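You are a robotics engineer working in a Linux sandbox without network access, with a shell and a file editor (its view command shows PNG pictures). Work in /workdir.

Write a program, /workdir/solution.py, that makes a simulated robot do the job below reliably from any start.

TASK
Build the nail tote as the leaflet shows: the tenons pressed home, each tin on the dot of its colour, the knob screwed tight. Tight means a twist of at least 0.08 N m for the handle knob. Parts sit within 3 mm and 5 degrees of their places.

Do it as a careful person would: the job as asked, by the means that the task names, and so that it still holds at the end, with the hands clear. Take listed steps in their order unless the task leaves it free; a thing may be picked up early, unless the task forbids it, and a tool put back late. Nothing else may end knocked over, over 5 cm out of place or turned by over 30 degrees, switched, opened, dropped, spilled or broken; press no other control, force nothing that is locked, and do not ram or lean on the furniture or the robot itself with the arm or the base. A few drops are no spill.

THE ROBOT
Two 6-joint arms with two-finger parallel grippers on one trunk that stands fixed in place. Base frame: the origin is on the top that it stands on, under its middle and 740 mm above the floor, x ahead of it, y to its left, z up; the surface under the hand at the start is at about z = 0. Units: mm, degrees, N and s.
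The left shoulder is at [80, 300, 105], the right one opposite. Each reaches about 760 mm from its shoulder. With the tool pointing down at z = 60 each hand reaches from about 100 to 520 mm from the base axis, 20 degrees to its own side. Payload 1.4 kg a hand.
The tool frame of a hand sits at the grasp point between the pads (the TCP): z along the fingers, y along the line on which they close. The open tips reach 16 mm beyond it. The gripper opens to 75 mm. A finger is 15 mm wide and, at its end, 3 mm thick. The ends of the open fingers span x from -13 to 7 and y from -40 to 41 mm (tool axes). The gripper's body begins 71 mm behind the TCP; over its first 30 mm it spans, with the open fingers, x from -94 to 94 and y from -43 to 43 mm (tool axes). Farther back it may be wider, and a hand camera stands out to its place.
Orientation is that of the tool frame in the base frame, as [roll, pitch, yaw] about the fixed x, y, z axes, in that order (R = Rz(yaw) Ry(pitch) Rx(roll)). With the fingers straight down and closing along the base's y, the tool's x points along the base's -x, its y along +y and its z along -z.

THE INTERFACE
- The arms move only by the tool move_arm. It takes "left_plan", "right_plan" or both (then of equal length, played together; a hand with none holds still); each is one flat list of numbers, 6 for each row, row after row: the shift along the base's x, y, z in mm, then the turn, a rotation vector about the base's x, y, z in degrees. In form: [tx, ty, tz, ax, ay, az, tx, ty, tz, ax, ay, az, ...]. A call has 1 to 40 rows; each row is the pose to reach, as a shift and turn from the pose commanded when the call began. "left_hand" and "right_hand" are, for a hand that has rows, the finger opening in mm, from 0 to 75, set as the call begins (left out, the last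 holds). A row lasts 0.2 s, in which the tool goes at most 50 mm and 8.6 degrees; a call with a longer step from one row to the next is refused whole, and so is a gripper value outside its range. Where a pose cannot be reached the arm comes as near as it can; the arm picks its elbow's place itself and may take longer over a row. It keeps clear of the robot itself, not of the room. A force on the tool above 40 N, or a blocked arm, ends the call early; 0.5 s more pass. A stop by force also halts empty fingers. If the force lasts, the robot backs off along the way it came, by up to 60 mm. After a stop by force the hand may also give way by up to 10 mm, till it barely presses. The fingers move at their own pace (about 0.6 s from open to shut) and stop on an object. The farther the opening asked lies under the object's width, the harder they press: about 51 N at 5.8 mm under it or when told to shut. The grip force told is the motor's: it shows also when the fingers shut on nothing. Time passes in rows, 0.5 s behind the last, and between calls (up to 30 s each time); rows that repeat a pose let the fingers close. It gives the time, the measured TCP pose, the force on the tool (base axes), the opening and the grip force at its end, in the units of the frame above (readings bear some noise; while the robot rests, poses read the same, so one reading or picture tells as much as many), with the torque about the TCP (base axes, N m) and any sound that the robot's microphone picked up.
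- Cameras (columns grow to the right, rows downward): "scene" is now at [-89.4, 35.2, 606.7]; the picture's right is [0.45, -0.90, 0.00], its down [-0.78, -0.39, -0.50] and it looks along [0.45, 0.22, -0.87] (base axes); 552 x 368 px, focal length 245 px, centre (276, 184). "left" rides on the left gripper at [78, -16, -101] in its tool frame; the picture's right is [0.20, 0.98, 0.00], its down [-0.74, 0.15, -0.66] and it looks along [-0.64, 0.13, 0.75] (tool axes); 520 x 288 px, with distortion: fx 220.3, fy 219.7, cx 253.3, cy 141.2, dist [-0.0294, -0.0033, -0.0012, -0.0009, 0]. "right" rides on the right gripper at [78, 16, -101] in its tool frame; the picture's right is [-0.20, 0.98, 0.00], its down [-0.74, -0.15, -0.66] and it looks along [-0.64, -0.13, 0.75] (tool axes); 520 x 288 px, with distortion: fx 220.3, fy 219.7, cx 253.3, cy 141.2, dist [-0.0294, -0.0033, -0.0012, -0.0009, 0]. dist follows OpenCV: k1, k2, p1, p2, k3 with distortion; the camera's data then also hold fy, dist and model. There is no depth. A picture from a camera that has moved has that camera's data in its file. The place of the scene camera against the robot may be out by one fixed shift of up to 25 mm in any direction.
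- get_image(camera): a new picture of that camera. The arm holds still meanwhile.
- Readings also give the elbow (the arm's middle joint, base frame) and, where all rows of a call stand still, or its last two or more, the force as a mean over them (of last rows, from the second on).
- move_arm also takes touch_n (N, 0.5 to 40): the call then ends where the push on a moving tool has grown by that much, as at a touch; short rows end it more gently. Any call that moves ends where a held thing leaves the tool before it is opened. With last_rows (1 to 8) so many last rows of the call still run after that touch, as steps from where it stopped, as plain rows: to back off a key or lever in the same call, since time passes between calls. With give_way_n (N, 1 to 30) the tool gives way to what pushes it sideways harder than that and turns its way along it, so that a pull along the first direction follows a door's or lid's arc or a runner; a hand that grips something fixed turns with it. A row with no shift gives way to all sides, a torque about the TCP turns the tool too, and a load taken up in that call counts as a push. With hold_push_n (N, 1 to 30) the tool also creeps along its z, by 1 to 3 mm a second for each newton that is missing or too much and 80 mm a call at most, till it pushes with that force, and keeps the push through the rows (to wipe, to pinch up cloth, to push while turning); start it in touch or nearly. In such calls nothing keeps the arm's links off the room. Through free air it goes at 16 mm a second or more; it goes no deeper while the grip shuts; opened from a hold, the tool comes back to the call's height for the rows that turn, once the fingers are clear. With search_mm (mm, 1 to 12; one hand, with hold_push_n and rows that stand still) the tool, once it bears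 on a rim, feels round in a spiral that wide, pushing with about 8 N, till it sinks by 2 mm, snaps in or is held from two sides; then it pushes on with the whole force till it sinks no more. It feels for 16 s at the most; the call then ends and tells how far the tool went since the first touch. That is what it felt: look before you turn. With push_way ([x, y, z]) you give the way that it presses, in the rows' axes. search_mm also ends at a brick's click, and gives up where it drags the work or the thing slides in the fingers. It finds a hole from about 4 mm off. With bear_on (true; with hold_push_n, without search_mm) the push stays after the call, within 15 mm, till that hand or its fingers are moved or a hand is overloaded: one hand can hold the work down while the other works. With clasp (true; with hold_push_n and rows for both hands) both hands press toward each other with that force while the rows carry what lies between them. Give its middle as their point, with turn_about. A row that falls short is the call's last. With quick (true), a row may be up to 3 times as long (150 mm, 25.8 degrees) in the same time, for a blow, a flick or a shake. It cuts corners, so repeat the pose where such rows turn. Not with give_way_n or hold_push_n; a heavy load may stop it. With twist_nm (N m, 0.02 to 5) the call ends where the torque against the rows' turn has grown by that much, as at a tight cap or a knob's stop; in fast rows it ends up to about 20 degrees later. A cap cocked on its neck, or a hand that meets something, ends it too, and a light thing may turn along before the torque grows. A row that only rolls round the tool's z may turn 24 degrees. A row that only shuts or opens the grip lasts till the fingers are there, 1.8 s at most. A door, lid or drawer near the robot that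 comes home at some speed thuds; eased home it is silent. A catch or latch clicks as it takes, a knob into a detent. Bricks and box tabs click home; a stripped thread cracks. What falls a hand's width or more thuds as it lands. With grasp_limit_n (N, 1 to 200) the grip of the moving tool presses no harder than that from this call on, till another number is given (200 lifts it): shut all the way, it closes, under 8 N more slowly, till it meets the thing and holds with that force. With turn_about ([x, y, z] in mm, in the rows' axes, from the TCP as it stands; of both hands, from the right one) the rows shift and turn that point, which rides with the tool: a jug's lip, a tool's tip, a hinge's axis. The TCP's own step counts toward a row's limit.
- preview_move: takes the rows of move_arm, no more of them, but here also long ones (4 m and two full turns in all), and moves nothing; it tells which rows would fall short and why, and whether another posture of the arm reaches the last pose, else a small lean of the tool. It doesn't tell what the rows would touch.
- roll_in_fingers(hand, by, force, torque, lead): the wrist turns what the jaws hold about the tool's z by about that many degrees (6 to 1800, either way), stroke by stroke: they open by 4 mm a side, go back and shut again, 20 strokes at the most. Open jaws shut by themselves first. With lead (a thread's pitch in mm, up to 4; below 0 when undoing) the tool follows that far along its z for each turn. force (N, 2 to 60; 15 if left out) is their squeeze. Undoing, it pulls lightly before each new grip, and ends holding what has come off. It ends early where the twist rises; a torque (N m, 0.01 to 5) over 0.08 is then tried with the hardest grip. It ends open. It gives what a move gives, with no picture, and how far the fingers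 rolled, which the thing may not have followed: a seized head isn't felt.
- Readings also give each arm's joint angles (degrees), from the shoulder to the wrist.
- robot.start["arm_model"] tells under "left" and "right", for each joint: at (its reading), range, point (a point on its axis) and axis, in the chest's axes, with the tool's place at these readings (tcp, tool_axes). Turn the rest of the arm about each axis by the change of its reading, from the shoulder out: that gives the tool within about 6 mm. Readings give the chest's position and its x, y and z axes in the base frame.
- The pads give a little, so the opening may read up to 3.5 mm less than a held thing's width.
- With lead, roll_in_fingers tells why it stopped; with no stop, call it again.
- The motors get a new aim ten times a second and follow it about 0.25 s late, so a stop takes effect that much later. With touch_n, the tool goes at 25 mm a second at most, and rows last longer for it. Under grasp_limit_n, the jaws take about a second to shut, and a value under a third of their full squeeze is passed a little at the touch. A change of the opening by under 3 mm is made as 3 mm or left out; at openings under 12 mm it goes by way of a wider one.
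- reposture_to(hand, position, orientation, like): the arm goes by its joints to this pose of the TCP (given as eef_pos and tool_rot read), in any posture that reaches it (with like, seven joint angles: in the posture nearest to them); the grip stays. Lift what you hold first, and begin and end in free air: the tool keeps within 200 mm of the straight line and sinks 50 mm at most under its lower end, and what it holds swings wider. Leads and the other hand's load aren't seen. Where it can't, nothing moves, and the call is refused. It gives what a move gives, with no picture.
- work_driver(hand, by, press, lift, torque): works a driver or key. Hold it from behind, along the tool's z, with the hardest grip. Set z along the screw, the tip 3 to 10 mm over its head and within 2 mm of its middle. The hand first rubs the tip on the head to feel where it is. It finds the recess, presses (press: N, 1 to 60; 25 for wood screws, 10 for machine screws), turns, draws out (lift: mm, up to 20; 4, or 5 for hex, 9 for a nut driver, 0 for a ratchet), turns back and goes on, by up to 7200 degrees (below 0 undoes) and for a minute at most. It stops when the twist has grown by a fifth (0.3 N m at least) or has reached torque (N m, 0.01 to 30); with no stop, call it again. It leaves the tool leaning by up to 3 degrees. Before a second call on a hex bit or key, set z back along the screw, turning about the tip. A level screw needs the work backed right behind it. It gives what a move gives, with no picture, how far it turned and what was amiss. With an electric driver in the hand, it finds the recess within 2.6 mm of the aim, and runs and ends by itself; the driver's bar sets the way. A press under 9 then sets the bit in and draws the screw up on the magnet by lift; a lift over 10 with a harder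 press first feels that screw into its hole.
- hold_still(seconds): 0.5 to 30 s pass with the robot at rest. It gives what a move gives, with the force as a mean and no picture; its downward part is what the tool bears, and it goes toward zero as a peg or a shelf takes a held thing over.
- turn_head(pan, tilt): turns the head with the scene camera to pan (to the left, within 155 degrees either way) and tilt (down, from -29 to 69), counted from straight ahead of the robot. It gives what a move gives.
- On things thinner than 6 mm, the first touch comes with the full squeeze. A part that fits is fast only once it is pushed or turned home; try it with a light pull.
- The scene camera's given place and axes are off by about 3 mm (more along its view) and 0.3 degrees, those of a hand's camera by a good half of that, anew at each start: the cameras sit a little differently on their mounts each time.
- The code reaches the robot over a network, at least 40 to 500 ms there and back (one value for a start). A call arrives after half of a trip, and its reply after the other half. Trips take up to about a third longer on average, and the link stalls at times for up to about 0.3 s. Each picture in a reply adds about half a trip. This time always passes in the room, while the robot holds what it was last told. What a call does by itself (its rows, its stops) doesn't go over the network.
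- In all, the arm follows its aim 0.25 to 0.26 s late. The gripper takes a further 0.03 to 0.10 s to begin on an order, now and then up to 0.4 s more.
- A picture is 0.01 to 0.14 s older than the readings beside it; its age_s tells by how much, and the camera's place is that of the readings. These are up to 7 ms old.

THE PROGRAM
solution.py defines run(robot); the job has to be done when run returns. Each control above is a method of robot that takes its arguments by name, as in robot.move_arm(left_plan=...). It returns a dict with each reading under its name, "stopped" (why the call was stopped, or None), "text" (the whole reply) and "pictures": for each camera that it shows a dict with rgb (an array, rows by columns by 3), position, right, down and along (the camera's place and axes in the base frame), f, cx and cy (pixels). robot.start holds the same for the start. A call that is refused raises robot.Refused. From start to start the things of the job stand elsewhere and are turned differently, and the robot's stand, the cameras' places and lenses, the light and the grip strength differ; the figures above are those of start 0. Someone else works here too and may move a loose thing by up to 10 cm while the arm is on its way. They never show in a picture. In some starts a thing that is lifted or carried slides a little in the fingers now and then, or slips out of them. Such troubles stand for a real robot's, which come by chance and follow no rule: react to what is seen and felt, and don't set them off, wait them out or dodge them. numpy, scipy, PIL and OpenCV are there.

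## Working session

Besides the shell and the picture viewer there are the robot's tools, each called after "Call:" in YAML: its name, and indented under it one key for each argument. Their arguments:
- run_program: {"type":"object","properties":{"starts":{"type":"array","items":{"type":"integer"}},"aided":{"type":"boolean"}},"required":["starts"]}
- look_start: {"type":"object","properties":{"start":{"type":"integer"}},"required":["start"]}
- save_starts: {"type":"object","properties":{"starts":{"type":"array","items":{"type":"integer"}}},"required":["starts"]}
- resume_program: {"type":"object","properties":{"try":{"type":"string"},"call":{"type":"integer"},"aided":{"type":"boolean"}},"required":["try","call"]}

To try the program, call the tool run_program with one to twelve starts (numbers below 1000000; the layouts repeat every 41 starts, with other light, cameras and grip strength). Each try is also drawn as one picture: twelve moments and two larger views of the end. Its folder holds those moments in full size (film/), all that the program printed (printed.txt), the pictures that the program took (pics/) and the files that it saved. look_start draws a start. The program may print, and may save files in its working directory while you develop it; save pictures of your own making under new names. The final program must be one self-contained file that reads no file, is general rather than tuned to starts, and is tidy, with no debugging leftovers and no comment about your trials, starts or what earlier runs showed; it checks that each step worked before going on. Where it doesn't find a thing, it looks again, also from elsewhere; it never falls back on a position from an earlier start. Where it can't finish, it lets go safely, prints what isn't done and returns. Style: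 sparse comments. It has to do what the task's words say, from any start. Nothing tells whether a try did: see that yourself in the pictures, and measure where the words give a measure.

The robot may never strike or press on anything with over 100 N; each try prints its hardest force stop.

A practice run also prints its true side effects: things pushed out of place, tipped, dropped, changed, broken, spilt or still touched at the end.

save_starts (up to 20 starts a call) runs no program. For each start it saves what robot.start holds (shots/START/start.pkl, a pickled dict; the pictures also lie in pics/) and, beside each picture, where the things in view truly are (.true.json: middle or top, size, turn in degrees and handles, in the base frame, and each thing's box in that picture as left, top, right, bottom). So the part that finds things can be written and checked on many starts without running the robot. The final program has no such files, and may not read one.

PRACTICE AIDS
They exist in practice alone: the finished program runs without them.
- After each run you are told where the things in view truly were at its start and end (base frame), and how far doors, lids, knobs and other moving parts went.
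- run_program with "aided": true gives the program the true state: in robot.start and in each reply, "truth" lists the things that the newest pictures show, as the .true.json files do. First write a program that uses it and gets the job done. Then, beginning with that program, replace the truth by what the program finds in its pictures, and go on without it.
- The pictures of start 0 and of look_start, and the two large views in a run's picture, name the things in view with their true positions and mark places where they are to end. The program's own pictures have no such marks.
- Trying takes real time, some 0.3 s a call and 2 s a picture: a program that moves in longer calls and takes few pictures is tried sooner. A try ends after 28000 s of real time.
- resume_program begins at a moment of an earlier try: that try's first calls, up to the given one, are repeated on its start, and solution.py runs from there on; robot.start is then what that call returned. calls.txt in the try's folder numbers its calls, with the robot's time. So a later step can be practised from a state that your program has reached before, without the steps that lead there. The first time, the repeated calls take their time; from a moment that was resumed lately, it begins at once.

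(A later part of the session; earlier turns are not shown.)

```bash
cd /workdir/dev; (OMP_NUM_THREADS=1 timeout 500 python3 q84.py 36 > /tmp/q84_36.txt 2>&1 &) ; cat src/h_hands.py
```

```text
# ---------------------------------------------------------------- looking, picking up and putting down

TIPS = (0, 0, 16)
PADS = np.array([-1.5, 0, 9])
STILL, HALF_TURNS, TURNS = (pose(Rz(np.arange(0, 360, step))) for step in (360, 180, 15))
NOWHERE = shift(0, 0, -500)
LEANS = pose(Rx(np.arange(-36, 37, 12)))
LIKE_POSES = {"floor": STILL, "tin": TURNS, "knob": TURNS, "rod": LEANS}
THICK = {"cross": 8, "end": 12, "long": 8, "side": 8}


def raised(T, height):
    return shift(0, 0, height) @ T


class Grasp:
    """A tool pose in a thing's frame, the room beside each finger on taking and leaving, and the rise that frees them."""

    def __init__(self, R, at, width, room, rise, cost=0.0, upward=1.0):
        self.G, self.width, self.rise, self.cost, self.upward = pose(R, at), width, rise, cost, upward
        self.openings = tuple(min(width + 2 * gap, 75) for gap in room)

    def out(self, T, share=1.0):
        way = unit(self.upward * (UP - T[..., :3, 1] * T[..., 2:3, 1]) - T[..., :3, 2])
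        return pose(T[..., :3, :3], T[..., :3, 3] + way * share * self.rise / np.maximum(way[..., 2:], 0.7))

    def stages(self, poses, lift):
        """The tool poses on the way to and from a thing at each of these poses."""
        T = poses @ self.G
        return T, self.out(T, 0.5), self.out(T), raised(T, lift)


def overreach(tilt):
    """How far the fingertips reach below the middle of the pads."""
    return 7 * np.cos(np.radians(tilt)) + 6 * abs(np.sin(np.radians(tilt)))


def round_grasps(kind, tilts=(0, 10, 20, 30, 37, 42, -10, -20), room=11, yaw=0, aside=0, lean=0):
    """Fingertips on the top of a tin or on the foot of the knob; steeply tilted ones take a tin by its middle."""
    out = []
    for tilt in tilts:
        R, height = down(yaw, tilt) @ Rx(lean), overreach(tilt) + (43.5 if kind == "tin" else 3 + abs(lean) / 4)
        if not -35 < tilt < 55:
            height = 36 if kind == "tin" else 10
        out.append(Grasp(R, UP * height - R @ (PADS + [aside, 0, 0]), 40 if kind == "tin" else 28, (room, 4.5), 30,
                         min(abs(tilt), 60) / 15 + (room < 8) + aside / 4 + abs(lean) / 10))
    return out


def panel_grasps(kind):
    """Fingers on both faces, from above."""
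    height, rise = {"cross": (35, 31), "end": (130, 48)}.get(kind, (39, 27))
    places = {"cross": (-20, 20, -40, 40, 46), "end": (0,), "long": (-50, -55, -60), "side": (-12, -6, 0, 8, -55, -70)}
    return [Grasp(down(0, tilt), [x, 0, height], THICK[kind], (6.5, 6.5), rise, abs(tilt) / 12 + abs(x) / 20)
            for x in places[kind] for tilt in (0, 8, 15, 22, 30, 40, -7, -12, -16)]


def edge_grasps(kind):
    """For a panel that has fallen over: fingers on two edges, from one face, or on both faces from below."""
    spans = {"cross": [(44, 20, 40), (17, 14, 52)], "end": [(68, 20, 40)],
             "long": [(78, 20, 40), (55, 20, 40), (10, 20, 40)], "side": [(x, 20, 40) for x in (109, 78, 55, 10)]}[kind]
    places = [(s * x, z, width, yaw, tilt) for x, z, width in spans for s in (1, -1) for yaw in (0, 180) for tilt in (0, 20, -15)]
    places += [(0, -10, 60, 270, tilt) for tilt in (0, 20) if kind in ("cross", "end")]
    out, half = [], THICK[kind] / 2
    for (x, z, width, yaw, tilt), spare, room in itertools.product(places, (-4, 1.2), (8, 4.5)):
        R = Rx(-90) @ down(yaw, tilt)
        cost = abs(tilt) / 10 + (spare > 0) + (room < 8) + (kind == "end") * abs(x) / 20
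        out.append(Grasp(R, [x, overreach(tilt) + spare - half, z] - R @ PADS, width, (room, room), 26, cost, 0))
    return out + [Grasp(Rx(180) @ down(yaw, tilt), [spans[0][0], 0, 1], 2 * half, (6.5, 6.5), 30, 2, 0)
                  for yaw in (0, 180) for tilt in (0, 20)]


def rod_grasps(*places, depth=6):
    """Fingers across the rod, at places given as (x, yaw), the best first."""
    return [Grasp(down(yaw, tilt), [x, 0, 0] - down(yaw, tilt) @ [-1.5, 0, depth], 16, (8, 8), 28, 2 * k + abs(tilt) / 15)
            for k, (x, yaw) in enumerate(places) for tilt in (0, 10, 20, 30, -10)]


def all_grasps(kind):
    if kind == "floor":
        return [Grasp(down(yaw, tilt), [0, 0, 7 + abs(tilt) / 8], 54, (2.5, 2.5), 20, abs(tilt) / 5)
                for yaw in (90, 270) for tilt in (0, 10, 20, -10)]
    if kind in THICK:
        return panel_grasps(kind) + edge_grasps(kind)
    if kind == "rod":
        return rod_grasps(*itertools.product((-20, -60, 25), (0, 180)), depth=10)
    grasps = round_grasps(kind, (0, 15, 30, 42, 50, 56, 62, 75, 90, 130, -15, -30, -42, -48, -70, -90, -130))
    for yaw, (aside, lean) in itertools.product((0, 7.5), ((0, 0), (3.5, 0), (1.5, 15), (1.5, -15))):
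        grasps += round_grasps(kind, (0, 15, 30, 42, 50, -10, -20, -30), 5, yaw, aside, lean)
    for yaw, tilt, room in itertools.product((90, 270), (0, 25), (8, 4.5)) if kind == "tin" else ():
        R = Ry(-90) @ down(yaw, tilt)
        grasps.append(Grasp(R, UP * TIN_HEIGHT / 2 - R @ (PADS + [0, 0, 4]), TIN_HEIGHT, (room, 4.5), 30, 4))
    return grasps


class Plan:
    """Which hand takes a thing how, and which of the thing's like poses it has at the pick and at the goal."""

    def __init__(self, score=-np.inf, ease=-np.inf, side=None, grasp=None, turn_from=None, turn_to=None):
        self.score, self.ease, self.side, self.grasp = score, ease, side, grasp
        self.turn_from, self.turn_to = turn_from, turn_to


class Hands:
    def __init__(self, robot):
        self.rig, self.backdrop, self.place, self.misses = Rig(robot), None, None, {}
        self.world, self.plans, self.missing, self.hints, self.snaps = self.rig.world, {}, {}, [], 0

    def look(self, camera, *loose):
        """Takes a picture and fits to it the tote, the racked and held things, and these loose ones."""
        world = self.world
        names = [name for name in world.kind if world.parent[name] or name in ("floor", *loose)]
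        surprises = [name for name in names if world.parent[name] in (None, *SIGN)]
        self.view = self.rig.view(camera)
        shares = world.observe(self.view, names, surprises)
        if shares.get("tote", 1) < 0.3 and self.place is not None and not world.parent["floor"]:
            scene = self.rig.view("scene")
            moved = world.weigh("floor", world.pushes(scene, "floor"), (scene, self.view))
            print("  sought tote", round(moved, 1), offset(world.where("floor")))  #D
            if moved > 5:
                raise Trouble("the tote has been pushed")
        return shares

    def look_both(self, side):
        """Looks from both hands, and makes sure that what one of them holds has not slid between the pads."""
        world, name, views = self.world, self.world.load(side), []
        for camera in (side, OTHER[side]):
            self.look(camera)
            views.insert(0, self.view)
        if name not in (None, "knob"):
            search = Search(world, name)
            for view in views:
                search.add(view)
            T = search.in_hand()
            if world.distance(name, T) > 4:
                moved = world.weigh(name, [T], views)
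                print(">> slid" if moved else "  not slid", name, round(moved, 1), NPIC[0])  #D
                if moved > 9:
                    raise Trouble(f"the {name} has slid in the fingers")

    def inspect(self, side):
        """Has the other hand look at what this one holds."""
        world, name = self.world, self.world.load(side)
        if not self.rig.busy(OTHER[side]):
            keys = apply(world.where(name), SHAPES[world.kind[name]].corners * 0.6 + SHAPES[world.kind[name]].corners.mean(0) * 0.4)
            across = world.where(side)[:3, 1]
            toward = unit(keys.mean(0) - arm_base(OTHER[side]))
            if self.watch(OTHER[side], keys, heading(toward + across * np.sign(across @ toward)), 40):
                self.look_both(side)

    def spot(self, view, names):
        """Looks for these things anywhere in a picture. Returns those that it has not found."""
        world, survey, missing = self.world, Survey(self.world, view), []
        for name in names:
            if name == "floor":
                T, match = survey.floor()
                if match > 0.45:
                    world.put(name, T, [12, 12, 0.1, 0.1, 0.1, 3], kind=name)
            elif name == "racks":
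                T, match = survey.racks()
                if match > 0.35:
                    world.put(name, T, [12, 12, 0.1, 0.05, 0.05, 3])
                    for part, place in RACKED.items():
                        world.put(part, place, [1, 0.7, 0.3, 1.5, 0.1, 0.4], name, part.split()[0])
            else:
                T, match = survey.round_thing(name)
                if match > 0.55:
                    world.put(name, T, [10, 10, 0.1, 0.1, 0.1, 0], kind="tin" if name in DOTS else name)
            if match <= {"floor": 0.45, "racks": 0.35}.get(name, 0.55):
                missing.append(name)
                self.hints.append((match, name, *T[:2, 3]))
            else:
                world.observe(view, list(RACKED) if name == "racks" else [name])
        return missing

    def find(self, *names):
        """Finds things from the head, and then from the hands, with the arms out of the way."""
        for side in SIGN:
            self.park(side)
        for pan in (15, -25, 50):
            self.rig.take(self.rig.robot.turn_head(pan=pan, tilt=60))
            names = self.spot(self.rig.view("scene"), names)
            if not names:
                return
        hints = [(x, y) for match, name, x, y in sorted(self.hints, reverse=True) if name in names and match > 0.25]
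        for x, y in hints[:4] + [(x, y * s) for x, y in ((150, 100), (400, 100), (330, 300)) for s in (1, -1)]:
            side = "left" if y > 0 else "right"
            self.watch(side, [[x, y, 30]], heading([x, y, 0] - arm_base(side)), 10, 260)
            names = self.spot(self.rig.view(side), names)
            self.park(side)
            if not names:
                return
        raise Trouble("cannot find " + ", ".join(names))

    def hunt(self, name, near, seeds, angles):
        """Looks for a thing that has fallen or been moved, however it lies, until two views in a row agree on it."""
        world, search = self.world, Search(self.world, name)
        world.put(name, NOWHERE, np.zeros(6))
        self.look("scene")
        search.add(self.view, self.backdrop if name in RACKED else None)
        search.strew(near)
        if name not in RACKED:
            survey = Survey(world, self.view)
            seeds = seeds + [(survey.floor() if name == "floor" else survey.round_thing(name))[0]]
        misses = self.misses.setdefault(name, [])
        T, score = search.at_rest(np.array(seeds), misses)
        sides = sorted((side for side in SIGN if not world.load(side)), key=lambda side: norm(arm_base(side) - T[:3, 3]))
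        for (turn, tilt), side in itertools.product(angles, sides):
            world.lay(name, T, 4)
            middle = apply(T, search.shape.corners.mean(0))
            likely = score > (0.3 if len(search.views) == 1 else 0.12)
            key = middle if likely else near * [1, 1, 0]
            if self.watch(side, [key], heading(key - arm_base(side)) + turn, tilt, 230 if likely else 300):
                self.look(side, *(other for other in self.loose() if other != name))
                search.add(self.view)
                if not likely:
                    search.strew(near)
                seeds = seeds + [T]
                T, score = search.at_rest(np.array(seeds), misses)
                world.lay(name, T, 3)
                share = world.observe(self.view, [name]).get(name, 0)
                moved = norm(apply(T, search.shape.corners.mean(0)) - middle)
                print("  hunt", name, side, NPIC[0], round(score, 2), round(share, 2), round(moved, 1), offset(T))  #D
                self.park(side)
                plain = max(share, score - 0.1) > 0.35 or len(search.views) > 4 and score > 0.25
                if len(search.views) > 2 and score > 0.12 and moved < 6 and plain:
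                    misses.append(apply(T, search.shape.core.mean(0)))
                    return True
                if len(search.views) > 2 and score < 0.05:
                    break
        world.put(name, NOWHERE, np.zeros(6))
        return False

    def loose(self):
        return [name for name in self.world.kind if not self.world.parent[name] and name not in ("floor", *self.missing)]

    def park(self, side):
        if self.world.load(side):
            raise Blocked(f"the {side} hand is busy")
        if not self.rig.parked(side):
            self.rig.go(side, PARKED[side])

    def go(self, side, T, **options):
        room = Room(self.world, side)
        if room.apart(room.joints(T) - room.zero)[1] < 25:
            self.rig.make_way(side)
        try:
            self.rig.go(side, T, **options)
        except Blocked:
            self.park(OTHER[side])
            self.rig.go(side, T, **options)

    def viewpoint(self, room, keys, yaw, tilt, distance):
        world, side = self.world, room.side
        mount, best = world.mount[side], (np.inf, None)
        ray = mount[:3, :3] @ unit(np.array([0, -0.3, 1]))
        balls, solids = Room.arm_balls(world, OTHER[side]), world.solids()
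        options = itertools.product(range(-90, 91, 15), range(-45, 31, 15), (1, 1.25, 1.55, 1.9))
        for cost, turn, lean, scale in sorted((abs(a) / 20 + abs(b) / 15 + 4 * (c - 1), a, b, c) for a, b, c in options):
            if cost > best[0]:
                break
            R = down(yaw + turn, tilt + lean)
            eye = keys.mean(0) - R @ ray * distance * scale
            T = pose(R, eye - R @ mount[:3, 3])
            if room.ease(T) > 14:
                way = unit(keys - eye)
                hidden = (norm(np.cross(way[:, None], balls[:, :3] - eye)) < balls[:, 3]).any(1)
                for _, solid, frame in solids:
                    hidden |= solid.hides(apply(inv(frame), eye), apply(inv(frame), keys - 12 * way))
                best = min(best, (cost + 10 * hidden.mean(), T), key=lambda b: b[0])
        return best[1]

    def watch(self, side, keys, yaw, tilt=35, distance=200.0, later=()):
        """Brings a hand's camera to where it sees these points, clear of the other tool's later poses."""
        for berth in (22, 45, 75):
            room = Room(self.world, side, 75, later=later, berth=berth)
            T = self.viewpoint(room, np.array(keys, float), yaw, tilt, distance)
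            if T is not None:
                with contextlib.suppress(Blocked):
                    self.rig.go(side, T, 75)
                    return True
        return False

    def grasp_room(self, name, side, opening):
        return Room(self.world, side, opening, (name, OTHER[side]), False, sight=name in DOTS)

    def plan(self, name, grasps, turns_from, goal, turns_to, lift, sides=("right", "left")):
        """The best way to take a thing from where it is to the goal, lifting it by so much at both."""
        world, best = self.world, Plan()
        ends = list(zip((world.where(name) @ turns_from, goal @ turns_to), lift))
        if world.parent[name] in SIGN:
            sides, ends[0], turns_from = [world.parent[name]], (goal @ turns_to, 0), turns_to
            grasps = [self.present_grasp(name)]
        for side in sides:
            room_for = functools.cache(functools.partial(self.grasp_room, name, side))
            for grasp in sorted(grasps, key=lambda g: g.cost):
                cost, found = grasp.cost + sides.index(side), []
                for (poses, height), opening in zip(ends, grasp.openings):
                    if min([24] + [score for score, _, _ in found]) - cost > best.score:
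                        room = room_for(opening)
                        ease = room.ease(*grasp.stages(poses, height))
                        score = 1.5 * (np.minimum(ease, 12) + np.minimum(ease, 4))
                        score -= abs(room.joints(poses @ grasp.G)[:, 4:] - [90, 0]) @ [0.02, 0.01]
                        found.append((score.max(), ease[score.argmax()], score.argmax()))
                if len(found) == 2 and min(found)[0] - cost > best.score:
                    (_, ease_from, i), (_, ease_to, j) = found
                    best = Plan(min(found)[0] - cost, min(ease_from, ease_to), side, grasp, turns_from[i], turns_to[j])
        return best

    def present_grasp(self, name):
        grasp = self.plans[self.world.parent[name]].grasp
        grasp.G = inv(self.world.value[name])
        return grasp

    def usable(self, name, side, grasps, T, turns, lift):
        """Plans for all ways in which this hand can get at a thing that has the pose T."""
        room_for = functools.cache(functools.partial(self.grasp_room, name, side))
        return [Plan(min(ease, 10) - grasp.cost, ease, side, grasp, turn) for grasp in grasps
                for ease, turn in zip(room_for(grasp.openings[0]).ease(*grasp.stages(T @ turns, lift)), turns) if ease > 1]

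    def plan_hand_over(self, name, goal, lift):
        """The best way for one hand to hold a panel out to the other, which takes it to the goal or else hands it back."""
        world, kind, plans = self.world, self.world.kind[name], [Plan()]

        def turned(plans):
            return [Plan(plan.score, plan.ease, plan.side, plan.grasp, turn) for plan in plans for turn in HALF_TURNS]

        takes = {side: turned(self.usable(name, side, panel_grasps(kind), goal, HALF_TURNS, lift)) for side in SIGN}
        gives = {side: [Plan(10, 10, side, self.present_grasp(name), np.eye(4))] if world.load(side) == name else
                 self.usable(name, side, all_grasps(kind), world.where(name), HALF_TURNS, 50)
                 for side in ([world.parent[name]] if world.parent[name] in SIGN else SIGN)}
        plans += [self.meeting(name, gives[side], takes[OTHER[side]]) for side in gives]
        for side in gives if max(plan.ease for plan in plans) < 1 else ():
            for _, grasps in itertools.groupby(edge_grasps(kind), lambda grasp: grasp.width):
                there = self.meeting(name, gives[side], turned([Plan(-g.cost, 10, OTHER[side], g) for g in grasps]))
                if there.ease >= 1 and self.meeting(name, turned([there.next]), takes[side]).ease >= 1:
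                    plans.append(there)
        return max(plans, key=lambda plan: (plan.ease >= 1, plan.score))

    def meeting(self, name, gives, takes, n=30000):
        """Tries many poses in the air, with any two of these plans. Returns the giver's, with the pose and the taker's."""
        if not gives or not takes:
            return Plan()
        world, random = self.world, np.random.default_rng(int(self.world.P.trace() * 1000))
        turns = Rz(random.uniform(0, 360, n)) @ Rx(np.degrees(np.arccos(random.uniform(-1, 1, n)))) @ Rz(random.uniform(0, 360, n))
        poses = pose(turns, random.uniform([150, -180, 110], [420, 120, 300], (n, 3)))
        score, parties = -poses[:, 2, 3] / 80, []
        for plans in (gives, takes):
            k = random.integers(len(plans), size=n)
            room = self.grasp_room(name, plans[0].side, max(plan.grasp.openings[0] for plan in plans))
            tools = poses @ np.array([plan.turn_from @ plan.grasp.G for plan in plans])[k]
            score += np.array([plan.score for plan in plans])[k] + np.minimum(room.slack(room.joints(tools)), 15)
            parties.append((plans, k, room, tools))
        score += np.minimum(norm(parties[0][3][:, :3, 3] - parties[1][3][:, :3, 3]), 120) / 8
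        best = Plan()
        for i in np.argsort(-score)[:150]:
            (A, a), (B, b) = (Room.balls(room.side, np.eye(4), room.hand, room.joints(tools[i]) - room.zero)
                              for _, _, room, tools in parties)
            P = apply(poses[i], SHAPES[world.kind[name]].bulk)
            eases = [(norm(A[:, None] - B) - a[:, None] - b).min() - Room.BERTH, parties[0][2].spare(P).min() - 30, P[:, 2].min() - 30]
            eases += [room.ease(tools[i], plans[k[i]].grasp.out(tools[i], 1.5)) - 8 for plans, k, room, tools in parties]
            give, take = (plans[k[i]] for plans, k, _, _ in parties)
            total = score[i] + 2 * min(*eases, 14)
            if total > best.score:
                best = Plan(total, min(*eases, give.ease, take.ease), give.side, give.grasp, give.turn_from, give.turn_from)
                best.meeting, best.next = poses[i], Plan(0, take.ease, take.side, take.grasp, inv(give.turn_from) @ take.turn_from)
        return best

    def hand_over(self, name, plan):
        world, giver = self.world, plan.side
        print("  hand over", name, giver, round(plan.ease, 1), offset(plan.grasp.G), offset(plan.meeting), offset(plan.next.grasp.G))  #D
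        self.pick(name, plan, 50)
        self.go(giver, plan.meeting @ plan.turn_to @ inv(world.value[name]))
        self.inspect(giver)
        self.take(name, plan.next)
        self.release(giver)
        self.park(giver)

    def take(self, name, plan):
        """Brings the fingers round a thing, by sight, and shuts them."""
        world, rig, side, grasp = self.world, self.rig, plan.side, plan.grasp
        if world.parent[name] == side:
            return
        if plan.ease < 0:
            raise Lost(name) if name in self.loose() else Blocked(f"no hand can get at the {name}")
        self.plans[side] = plan

        def tool(share=0.0):
            return grasp.out(world.where(name) @ plan.turn_from @ grasp.G, share)

        self.go(side, tool(1.2), opening=grasp.openings[0])
        for _ in range(4):
            share = self.look(side, name).get(name, 0)
            if name in ROUND and world.upright(name):
                if share < 0.5 and not Survey(world, self.view).shows(name):
                    raise Lost(name)
            elif not world.parent[name] and share < (0.35 if name == "floor" else 0.15):
                raise Lost(name)
            rig.line(side, tool(0.75), 8)
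            rig.ensure_free(side)
            self.look(side, name)
            rig.settle(side, tool(0.75), 1.0, TIPS, (1, 1, 0.2, 0.5, 0.5, 0.5), 3)
            a = rig.miss(side, tool(), TIPS)  #D
            rig.line(side, tool(), 8)
            b = rig.miss(side, tool(), TIPS)  #D
            rig.settle(side, tool(), 1.5, TIPS, (1, 1, 1, 0.3, 0.3, 0.3), 2)
            print("  pick", name, side, a[:3], b[:3], rig.miss(side, tool(), TIPS)[:3], round(plan.ease, 1))  #D
            if abs(rig.miss(side, tool(), TIPS)[2]) < 4:
                break
            rig.line(side, tool(1.2), 10)
        else:
            fixed = world.parent[name] in ("floor", *SIGN)
            raise Trouble(f"the fingers do not get round the {name}") if fixed else Lost(name)
        if not -4 < rig.grip(side, 0) - grasp.width < 2.5:
            self.release(side)
            fixed = world.parent[name] in SIGN or world.parent[name] == "floor" and world.kind[name] in THICK
            raise Trouble(f"the fingers have missed the {name}") if fixed else Lost(name)
        self.misses.pop(name, None)
        error = offset(inv(world.where(side)) @ tool())
        world.put(name, nudge(error * [1, 0, 1, 0, 1, 0]) @ inv(grasp.G), np.zeros(6), side)
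        world.doubt_in_hand(name, [0.8, 0.25, 0.8, 0.4, 0.8, 0.4])

    def pick(self, name, plan, lift):
        """Takes a thing and lifts it by so much; one that is held already is only lifted clear."""
        world, side = self.world, plan.side
        if world.parent[name] == side:
            room, heights = Room(world, side), np.arange(0, 71, 5)
            gaps = room.gaps(room.joints(np.array([raised(world.where(side), h) for h in heights])))
            lift = heights[np.minimum(np.min(gaps, 0), 8).argmax()]
        self.take(name, plan)
        self.rig.line(side, raised(world.where(side), lift), 14)

    def release(self, side):
        rig, plan = self.rig, self.plans[side]
        rig.relax(side)
        rig.grip(side, plan.grasp.openings[1])
        rig.line(side, plan.grasp.out(self.world.where(side)), 14)

    def put_down(self, name, plan, goal, lift):
        """Sets a held thing down on the table."""
        world, rig, side, rest = self.world, self.rig, plan.side, goal @ plan.turn_to

        def tool(height):
            return raised(rest, height) @ inv(world.value[name])

        self.go(side, tool(lift))
        if world.kind[name] in THICK or abs(plan.grasp.G[2, 2]) < 0.8:
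            self.inspect(side)
        self.look(side)
        rig.line(side, tool(5), 14)
        if world.kind[name] in THICK:
            rig.settle(side, tool(5), 0.8, world.value[name][:3, 3], (0.05, 0.05, 0.2, 1, 1, 0.1))
        rig.line(side, tool(-2), 4)
        rig.relax(side)
        T = world.where(name)
        print("  put", name, offset(inv(rest) @ T))  #D
        turn = pose(Rz(vrot(T[:3, :3] @ rest[:3, :3].T)[2]), [*T[:2, 3], rest[2, 3]])
        world.put(name, turn @ pose(rest[:3, :3]), [0.1] * 6)
        world.unsettle(name, 2.0)
        self.release(side)
        self.look(side, name)

    def free_spots(self, name, reserved, rest):
        """Places on the table, clear of all things and of the reserved floor pose, each with the turns that fit there."""
        room, kind = Room(self.world, "left", without=(name, "right")), self.world.kind[name]

        def spare(P):
            return np.minimum(room.spare(P), SHAPES["floor"].distance(apply(inv(reserved), P)) - 10)

        spots = np.array([[x, y, 10] for x in range(60, 501, 20) for y in range(-320, 321, 20)], float)
        gaps = spare(spots)
        home = [240, -150] if name in ROUND else self.world.where(name)[:2, 3] * 0.5 + [130, 0]
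        turns = TURNS @ RESTS[kind][rest]
        if rest:
            turns = np.r_[turns, turns @ HALF_TURNS[1]]
        for k in [k for k in np.argsort(norm(spots[:, :2] - home) - 4 * np.minimum(gaps, 80)) if gaps[k] > 42][:150:3]:
            spot = shift(*spots[k, :2], 0)
            P = SHAPES[kind].bulk @ back_turn(turns[:, :3, :3]) + (spot @ turns)[:, None, :3, 3]
            fits = spare(P.reshape(-1, 3)).reshape(len(turns), -1).min(1) > 15
            if fits.any():
                yield spot, turns[fits]

    def roomiest(self, name, plans):
        """Close to the robot's body: the hand and the grasps that its own check leaves most room."""
        here, tried = self.world.where(name), []
        plans = sorted(sorted(plans, key=lambda plan: -plan.score)[:70], key=lambda plan: plan.grasp.openings)
        for plan in plans:
            grasp = copy.copy(plan.grasp)
            grasp.G = plan.turn_from @ grasp.G
            if abs(self.rig.arms[plan.side].opening - grasp.openings[0]) > 4:
                self.rig.grip(plan.side, grasp.openings[0])
            tried.append((self.rig.leeway(plan.side, grasp.stages(here, 65)) + plan.score, plan.side, grasp))
        best, side, _ = max(tried, key=lambda t: t[0])
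        print("  roomiest", len(plans), *["%s%.0f/%.0f" % (s[0], v - p.score, p.ease) for (v, s, _), p in zip(tried, plans)])  #D
        return [side], [grasp for score, hand, grasp in tried if hand == side and score > best - 1]

    def move_aside(self, name, reserved, planner=None, need=8, rest=0):
        """Takes a thing to a free spot; with a planner, to one from which that finds a plan of such ease."""
        world, kind, start, parent = self.world, self.world.kind[name], self.world.value[name], self.world.parent[name]
        like, here = LIKE_POSES.get(kind, HALF_TURNS), world.where(name)
        grasps, sides, turns_from = all_grasps(kind), ("right", "left"), like
        if parent not in SIGN:
            plans = [plan for side in SIGN for plan in self.usable(name, side, grasps, here, like, 65)]
            grasps = [grasp for grasp in grasps if any(plan.grasp is grasp for plan in plans)]
            cramped = mount_gaps(here[:3, 3]) < 75 or norm(here[:2, 3]) < 120
            if cramped and 0 < max((plan.ease for plan in plans), default=0) < 11:
                (sides, grasps), turns_from = self.roomiest(name, plans), STILL
        for spot, turns in self.free_spots(name, reserved, rest) if grasps else ():
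            while len(turns):
                plan = self.plan(name, grasps, turns_from, spot, turns, (65, 65), sides)
                if plan.ease < 1:
                    break
                world.value[name], world.parent[name] = spot @ plan.turn_to, None
                good = planner is None or planner().ease > need
                world.value[name], world.parent[name] = start, parent
                if good:
                    print("  aside", name, plan.side, round(plan.ease, 1), offset(plan.grasp.G), offset(spot @ plan.turn_to))  #D
                    self.pick(name, plan, 65)
                    self.put_down(name, plan, spot, 65)
                    return True
                turns = [T for T in turns if min(norm(offset(inv(T) @ plan.turn_to @ L)[3:]) for L in like) > 40]
                turns = np.array(turns)
        return False

    def make_handy(self, name, planner, need=6):
        """Where no hand can well take a thing to its goal, stands it somewhere better, if need be lying in between."""
        world, kind, floor = self.world, self.world.kind[name], self.world.where("floor")

        def standing():
            spot = shift(*world.where(name)[:2, 3], 0)
            return self.plan(name, all_grasps(kind), LIKE_POSES.get(kind, HALF_TURNS), spot, TURNS @ RESTS[kind][0], (65, 65))

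        if planner().ease >= (0 if world.parent[name] in SIGN else need) or self.move_aside(name, floor, planner, need + 2):
            return
        if not world.upright(name) and len(RESTS[kind]) > 1 and self.move_aside(name, floor, standing, 4, 1):
            self.move_aside(name, floor, planner, need + 2)
        if planner().ease < 0:
            self.move_aside(name, floor, planner, 1)
```

```bash
cd /workdir/dev; cat src/i_job.py
```

```text
# ---------------------------------------------------------------- the job

SEATS = {"cross 1": pose(Rz(90), [-CROSS_X, 0, 0]), "cross 2": pose(Rz(90), [CROSS_X, 0, 0]),
         "end 1": pose(Rz(90), [END_X, 0, 0]), "end 2": pose(Rz(90), [-END_X, 0, 0]),
         "long": np.eye(4), "side 1": shift(0, SIDE_Y, 0), "side 2": shift(0, -SIDE_Y, 0)}
MOUTH = {"cross": 12, "end": 12, "long": 40, "side": 40}
LOWEST = {"cross": 0, "end": 0, "long": 13, "side": 0}


class Job(Hands):
    def work_place(self):
        """A pose for the floor that both arms work well at, clear of the racks and of as many tins as can be."""
        world, floor = self.world, SHAPES["floor"]
        room = Room(world, "left", without=("right", "floor", *self.loose()))
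        places = [pose(Rz(-90), [x, y, FLOOR_TOP]) for x in range(225, 271, 5) for y in range(45, 101, 5)]
        return min(places, key=lambda T: 30 * max(0, 22 - room.spare(apply(T, floor.bulk)).min())
                   + 25 * len(self.in_the_way(T)) + norm(T[:2, 3] - [250, 70]))

    def in_the_way(self, T):
        floor = SHAPES["floor"]
        return [name for name in self.loose() if floor.distance(apply(inv(T), self.world.where(name)[:3, 3])) < 42]

    def floor_near(self, place, mm, degrees):
        error = offset(inv(place) @ self.world.where("floor"))
        return not self.world.parent["floor"] and norm(error[:3]) < mm and norm(error[3:]) < degrees

    def clear(self, place, names):
        for name in names:
            if not self.move_aside(name, place):
                raise Trouble(f"the {name} is in the floor's way")

    def set_floor(self):
        world, place = self.world, self.work_place()

        def planner():
            return self.plan("floor", all_grasps("floor"), STILL, place, STILL, (75, 75))

        if not self.floor_near(place, 12, 5):
            self.clear(place, [name for name in map(world.load, SIGN) if name not in (None, "floor")] + self.in_the_way(place))
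            if planner().ease < 1:
                self.move_aside("floor", NOWHERE, planner, 3)
            plan = planner()
            self.pick("floor", plan, 75)
            self.put_down("floor", plan, place, 75)
        self.place = place

    def fetch_tote(self):
        """Slides a tote that has been pushed away back to its work place."""
        world, options = self.world, []
        if self.floor_near(self.place, 30, 9):
            return
        parts = [name for name in SEATS if world.parent[name] == "floor"] or ["floor"]
        for side, name in itertools.product((side for side in SIGN if not world.load(side)), parts):
            room, goal = Room(world, side, 30, (OTHER[side], *world.family("floor"))), self.place @ self.in_tote(name)
            grasps = all_grasps(name) if name == "floor" else panel_grasps(world.kind[name])
            options += [(plan.score - plan.grasp.G[2, 3] / 20 - norm(self.in_tote(name)[:2, 3]) / 30, name, plan)
                        for plan in self.usable(name, side, grasps, world.where(name), HALF_TURNS, 0)
                        if room.ease(goal @ plan.turn_from @ plan.grasp.G) > 3]
        if options:
            _, name, plan = max(options, key=lambda option: option[0])
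            print(">> fetch by", name, plan.side, round(plan.ease, 1), offset(inv(self.place) @ world.where("floor")))  #D
            if not self.rig.parked(OTHER[plan.side]):
                self.rig.go(OTHER[plan.side], PARKED[OTHER[plan.side]])
            self.drag(name, plan)

    def drag(self, name, plan):
        """Takes hold of a part of the tote and draws it toward the work place, as far as the table is free."""
        world, rig, side, seat = self.world, self.rig, plan.side, self.in_tote(name) @ plan.turn_from
        friction = 0.25 * sum(WEIGHT.get(world.kind[part], 0.2) for part in world.family("floor"))
        start, parent = world.where("floor"), world.parent[name]
        room, shares = Room(world, side, without=(OTHER[side], *world.family("floor"))), np.linspace(0.1, 1, 10)
        gaps = np.array([room.spare(apply(blend(start, self.place, t), SHAPES["floor"].bulk)).min() for t in [0, *shares]])
        goal = blend(start, self.place, np.cumprod(gaps[1:] > min(gaps[0] - 1, 6)).mean())
        if self.floor_near(goal, 10, 3):
            return
        self.take(name, plan)
        try:
            for _ in range(8):
                here = world.where(name) @ inv(seat)
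                way, turn = (goal - here)[:3, 3] * [1, 1, 0], heading((inv(here) @ goal)[:, 0])
                print("  drag", way, round(turn, 1), offset(here))  #D
                if norm(way) < 7 and abs(turn) < 2.5:
                    break
                share = min(1, 30 / max(norm(way), 4 * abs(turn)))
                T = blend(pose(Rz(heading(here[:, 0])), [*here[:2, 3], FLOOR_TOP]), goal, share) @ seat @ inv(world.value[name])
                poses = [blend(world.where(side), T, t) for t in shares]
                rig.guide(side, poses, np.outer(np.minimum(3 * shares, 1), friction * way / max(norm(way), 15)), TIPS)
            rig.relax(side)
        finally:
            here = world.where(name) @ inv(seat)
            world.put(name, seat, [0.2, 0.2, 0.3, 0.4, 0.2, 0.3], parent)
            world.put("floor", pose(Rz(heading(here[:, 0])), [*here[:2, 3], FLOOR_TOP]), [3, 3, 0.1, 0.1, 0.1, 2])
        self.release(side)
        self.look(side)
        self.park(side)
        self.look("scene")

    def in_compartment(self, name):
        parent = self.world.parent[name]
        return parent == "floor" or parent and norm(self.in_tote(name)[:3, 3] - [*DOTS[name], 0]) < 12

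    def plan_tin(self, name):
        goal = self.world.where("floor") @ shift(*DOTS[name], 0)
        if self.in_compartment(name):
            return self.plan(name, round_grasps("tin", room=5.5), TURNS, goal, TURNS, (0, 0))
        return self.plan(name, round_grasps("tin"), TURNS, goal, TURNS, (65, 68))

    def set_tin(self, name):
        if self.world.parent[name] != "floor":
            self.place_tin(name)

    def place_tin(self, name, bias=(0, 0)):
        """Carries a tin to its dot, or shifts it there within its compartment."""
        world, rig, inside = self.world, self.rig, self.in_compartment(name)
        if not inside:
            self.make_handy(name, lambda: self.plan_tin(name))
        plan = self.plan_tin(name)
        side, dot = plan.side, shift(*np.subtract(DOTS[name], bias), 0)
        rig.make_way(side)
        print("  tin", side, round(plan.ease, 1), plan.grasp.cost * 15)  #D
        if not inside:
            self.pick(name, plan, 65)
            self.go(side, self.tool_for(name, raised(dot @ plan.turn_to, 68)))
            self.lower_tin(name, side, dot @ plan.turn_to)
        elif world.parent[name] == "floor":
            self.pick(name, plan, 4)
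        seat = dot @ pose(Rz(heading(self.in_tote(name)[:, 0])))
        for _ in range(4):
            self.look(side)
            foot = world.value[name][:3, 3]
            if rig.settle(side, self.tool_for(name, raised(seat, 1.5)), 1.0, foot, (1, 1, 0.35, 0.3, 0.3, 0.08), 3):
                break
        b = offset(inv(seat) @ self.in_tote(name))  #D
        world.put(name, shift(*self.in_tote(name)[:2, 3], 0), [1.5, 1.5, 0.1, 0.1, 0.1, 0], "floor")
        self.release(side)
        self.look(side)
        print("  set", b, world.value[name][:2, 3] - DOTS[name])  #D

    def lower_tin(self, name, side, seat):
        """Lowers a tin between the dividers; where one holds it up, it is set right again."""
        world, rig = self.world, self.rig
        self.look(side)
        for tried in range(5):
            rig.line(side, self.tool_for(name, raised(seat, 47)), 8)
            self.look(side)
            foot = world.value[name][:3, 3]
            rig.settle(side, self.tool_for(name, raised(seat, 46)), 1.2, foot, (1, 1, 0.2, 0.5, 0.5, 0.1), 3)
            rig.line(side, self.tool_for(name, raised(seat, 26)), 6)
            if self.in_tote(name)[2, 3] < 33:
                rig.line(side, self.tool_for(name, raised(seat, 6)), 8)
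                self.look(side)
                return rig.line(side, self.tool_for(name, raised(seat, 1.5)), 4)
            print("  held up", offset(inv(seat) @ self.in_tote(name)))  #D
            world.unsettle(name, 2.0)
            if tried % 2:
                rig.line(side, self.tool_for(name, raised(seat, 68)), 12)
                self.inspect(side)
        raise Trouble(f"the {name} tin is held up")

    def check_tins(self):
        """Looks at all tins from both hands, and shifts those that are off their dots."""
        bias = dict.fromkeys(DOTS, 0.0)
        for again, limit in enumerate((1.6, 1.8, 2.0, 2.2, 2.4)):
            self.measure_tins()
            wrong = [name for name in DOTS if norm(self.off_dot(name)) > limit]
            if not wrong:
                return
            for name in wrong:
                bias[name] += 0.6 * bool(again) * self.off_dot(name).clip(-3, 3)
                self.place_tin(name, bias[name])
        raise Trouble("not all tins are on their dots")

    def measure_tins(self):
        world = self.world
        for name in DOTS:
            self.set_tin(name)
            world.doubt(name, [1.5, 1.5, 0, 0, 0, 0])
        for side in SIGN:
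            self.park(OTHER[side])
            for x in (-30, 30):
                lids = [[x + dx, y, TIN_HEIGHT] for dx in (-32, 32) for y in (-29, 29)]
                self.watch(side, apply(world.where("floor"), lids), -x * SIGN[side] - 30 * SIGN[side], 20, 190)
                self.look(side)
        print("  tins", *[world.value[name][:2, 3] - DOTS[name] for name in DOTS])  #D

    def off_dot(self, name):
        return self.in_tote(name)[:2, 3] - DOTS[name]

    def panel_goal(self, name):
        """Where the fingers let a panel go, and how far above that it has to be brought."""
        kind = self.world.kind[name]
        return raised(self.world.where("floor") @ SEATS[name], LOWEST[kind]), MOUTH[kind] + 12 - LOWEST[kind]

    def plan_panel(self, name):
        goal, lift = self.panel_goal(name)
        return self.plan(name, panel_grasps(self.world.kind[name]), HALF_TURNS, goal, HALF_TURNS, (30, lift), ("left", "right"))

    def right_panel(self, name):
        """For a panel that no hand can take to its place as it lies: one hand passes it to the other."""
        floor = self.world.where("floor")

        def planner():
            return self.plan_hand_over(name, *self.panel_goal(name))

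        plan = planner()
        if plan.ease < 1 and self.move_aside(name, floor, planner, 3, rest=1):
            plan = planner()
        if plan.ease >= 1:
            self.hand_over(name, plan)
        elif not self.move_aside(name, floor, lambda: self.plan_panel(name), 2) and name in self.loose():
            raise Lost(name)

    def tool_for(self, name, T):
        """The tool pose that brings a held thing to a pose in the tote's frame."""
        return self.world.where("floor") @ T @ inv(self.world.value[name])

    def in_tote(self, name):
        return inv(self.world.where("floor")) @ self.world.where(name)

    def fit_panel(self, name):
        world, tenon = self.world, MOUTH[self.world.kind[name]] < 20
        if world.parent[name] != "floor":
            self.snaps = self.rig.snaps
            self.insert_panel(name)
        if tenon or self.lift_of(name) > 1.5:
            self.press_home(name)
        if tenon and self.rig.snaps == self.snaps:
            raise Trouble(f"the tenon of the {name} does not snap home")
        if not tenon and self.lift_of(name) > 2.5:
            raise Trouble(f"the {name} does not go down")
        seat = max(SEATS[name] @ HALF_TURNS, key=lambda T: T[:, 0] @ world.value[name][:, 0])
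        world.put(name, seat, [0.2, 0.2, 0.3, 0.4, 0.2, 0.3], "floor")

    def lift_of(self, name):
        """How far the higher end of a board stands above its seat."""
        return apply(self.in_tote(name), [[-60, 0, 0], [60, 0, 0]])[:, 2].max()

    def insert_panel(self, name):
        world = self.world
        for _ in range(2):
            if self.plan_panel(name).ease < 0:
                self.right_panel(name)
        kind, plan = world.kind[name], self.plan_panel(name)
        if plan.ease < 0:
            raise Blocked(f"no hand can bring the {name} to its place")
        side, seat, mouth = plan.side, SEATS[name] @ plan.turn_to, MOUTH[kind]
        self.pick(name, plan, 30 if world.parent[name] else 50)
        self.go(side, self.tool_for(name, raised(seat, mouth + 22) @ pose(Rz(35 * (kind == "long")))))
        keys = apply(world.where("floor") @ seat, [[x, 0, mouth - 8] for x in (-60, -30, 0, 30, 60)])
        later = [self.tool_for(name, raised(seat, height)) for height in (mouth + 5, 0)]
        self.watch(OTHER[side], keys, (75 if mouth < 20 else 45) * SIGN[side], later=later)
        world.unsettle(name, 1.0)
        self.look_both(side)
        if not (self.enter_tenon if mouth < 20 else self.enter_notches)(name, side, seat):
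            raise Trouble(f"the {name} does not go in")
        left = 0 if mouth < 20 else max(self.in_tote(name)[2, 3], 0) / 2
        world.put(name, raised(seat, left), [0.2, 0.2, 0.8 + left, 0.4, 0.4 + left / 4, 0.3], "floor")
        self.release(plan.side)
        world.unsettle("floor", 1.5)
        self.look_both(side)
        print("  lift", self.lift_of(name))  #D

    def enter_tenon(self, name, side, seat):
        """Dips one corner of the tenon into the slot, pushes it into the slot's corner and rights the panel."""
        world, rig, half = self.world, self.rig, THICK[self.world.kind[name]] / 2
        room = Room(world, side, without=(name, "floor"), loaded=False)

        def tipped(signs, along, across, height, nod, lean):
            corner = np.array([30, half, -12]) * signs
            T = pose(Ry(nod * signs[0]) @ Rx(-lean * signs[1]), np.array([30 - along, half - across, height]) * signs)
            return self.tool_for(name, seat @ T @ shift(*-corner))

        inset = 1 + 0.45 * half
        stages = [(0, (4, inset, 4, 6, 8), (0, 0, 0)), (3, (4, inset, -0.8, 6, 8), (0, 0, -2)),
                  (3, (4, 0, -2, 6, 8), (0, 2.6, -2)), (4, (4, 0, -2.5, 6, 0), (0, 1, -1)),
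                  (3, (0, 0, -3, 6, 0), (1.3, 0, -0.5)), (5, (0, 0, -8, 0, 0), (1.3, 0, -3)),
                  (3, (0, 0, -11, 0, 0), (0, 0, -4))]
        grip = inv(world.value[name])[0, 3]
        corners = sorted((-min(room.ease(tipped((a, b, 1), *stages[0][1])), 8) - a * grip / 30, (a, b, 1))
                         for a in (1, -1) for b in (1, -1))
        corners = [signs for cost, signs in corners if cost < 0] or [corners[0][1]]
        for _, signs in zip(range(7), itertools.cycle(corners)):
            corner = np.array([30, half, -12]) * signs
            rig.line(side, tipped(signs, 4, inset, 7, 6, 8), 12)
            self.look_both(side)
            tip = apply(world.value[name], corner)
            rig.settle(side, tipped(signs, *stages[0][1]), 1.3, tip, (0.7, 0.7, 0.5, 0.5, 0.5, 1), 3)
            axes = (world.where("floor") @ seat)[:3, :3] * signs
            log = []  #D
            for k, ((_, a, push_a), (rows, b, push_b)) in enumerate(zip(stages, stages[1:])):
                shares = (np.arange(rows) + 1)[:, None] / rows
                rig.guide(side, [tipped(signs, *v) for v in a + shares * np.subtract(b, a)],
                          (push_a + shares * np.subtract(push_b, push_a)) @ axes.T, tip)
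                depth = -apply(self.in_tote(name), corner)[2]
                log.append(depth)  #D
                if k == 2 and depth < 1.5:
                    break
            rig.relax(side)
            print("  tenon", signs, np.array(log), offset(inv(seat) @ self.in_tote(name)))  #D
            _, across, height = (inv(seat) @ self.in_tote(name))[:3, 3]
            if height < 5.5 and abs(across) < 13:
                return True
            rig.line(side, raised(world.where(side), 8 + max(depth, 0)), 8)
            world.unsettle("floor", 1.5)
            world.unsettle(name, 1.0)
        return False

    def enter_notches(self, name, side, seat):
        """Lowers a board into its notches; where it is held up, it is set right again and wriggled."""
        world, rig, lowest = self.world, self.rig, LOWEST[self.world.kind[name]]
        hover = 44
        for _ in range(7):
            rig.line(side, self.tool_for(name, raised(seat, hover)), 10)
            self.look_both(side)
            middle = world.value[name][:3, 3]
            rig.settle(side, self.tool_for(name, raised(seat, hover)), 0.8, middle, (1, 1, 0.2, 0.5, 0.5, 1.5), 4)
            log = [offset(inv(seat) @ self.in_tote(name))]  #D
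            for goal in (33, 13, -2):
                if max(goal, lowest - 2) < hover - 4:
                    rig.line(side, self.tool_for(name, raised(seat, max(goal, lowest - 2))), 6)
                    if self.in_tote(name)[2, 3] > max(goal, lowest - 2) + 4:
                        break
            height = self.in_tote(name)[2, 3]
            print("  notch", log[0], offset(inv(seat) @ self.in_tote(name)))  #D
            if height < lowest + 3.5:
                return True
            hover = height + 4
            world.unsettle("floor", 0.7)
            world.unsettle(name, 1.0)
        return False

    def press_home(self, name):
        """Presses on the middle of a panel's top edge; with a tenon, until that snaps."""
        world, rig, tall = self.world, self.rig, self.world.kind[name] == "end"
        opening, tenon = 6 if tall else 24, MOUTH[world.kind[name]] < 20
        grasps = [Grasp(down(yaw, tilt), UP * (154 if tall else 40) - 16 * down(yaw, tilt)[:, 2], opening, (0, 0),
                        14, tilt / 10) for yaw in (range(0, 360, 15) if tall else (90, 270)) for tilt in (0, 10, 20, 30)]
        plan = self.plan(name, grasps, STILL, world.where(name), STILL, (14, 14), ("left", "right"))
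        side = plan.side
        self.go(side, raised(world.where(name) @ plan.grasp.G, 15 if tenon else 25), opening=opening)
        if self.look(side).get(name, 1) < 0.12 and tenon and rig.snaps == self.snaps:
            raise Lost(name)
        T = world.where(name) @ plan.grasp.G
        rig.settle(side, raised(T, 15), 1.2, TIPS, tries=3)
        rig.line(side, raised(T, -3 - world.value[name][2, 3]), 8)
        for force in (12, 17, 22, 27, 32) if tenon else (8,):
            rig.press(side, -force * UP, TIPS, 3)
            if rig.snaps > self.snaps:
                break
        rig.relax(side)
        rig.line(side, raised(T, 15), 12)
        print("  press", name, force, rig.snaps - self.snaps)  #D
        if not tenon:
            world.value[name][2, 3] = 0
            world.doubt(name, [0, 0, 3, 0, 1, 0])
            self.look_both(side)
```

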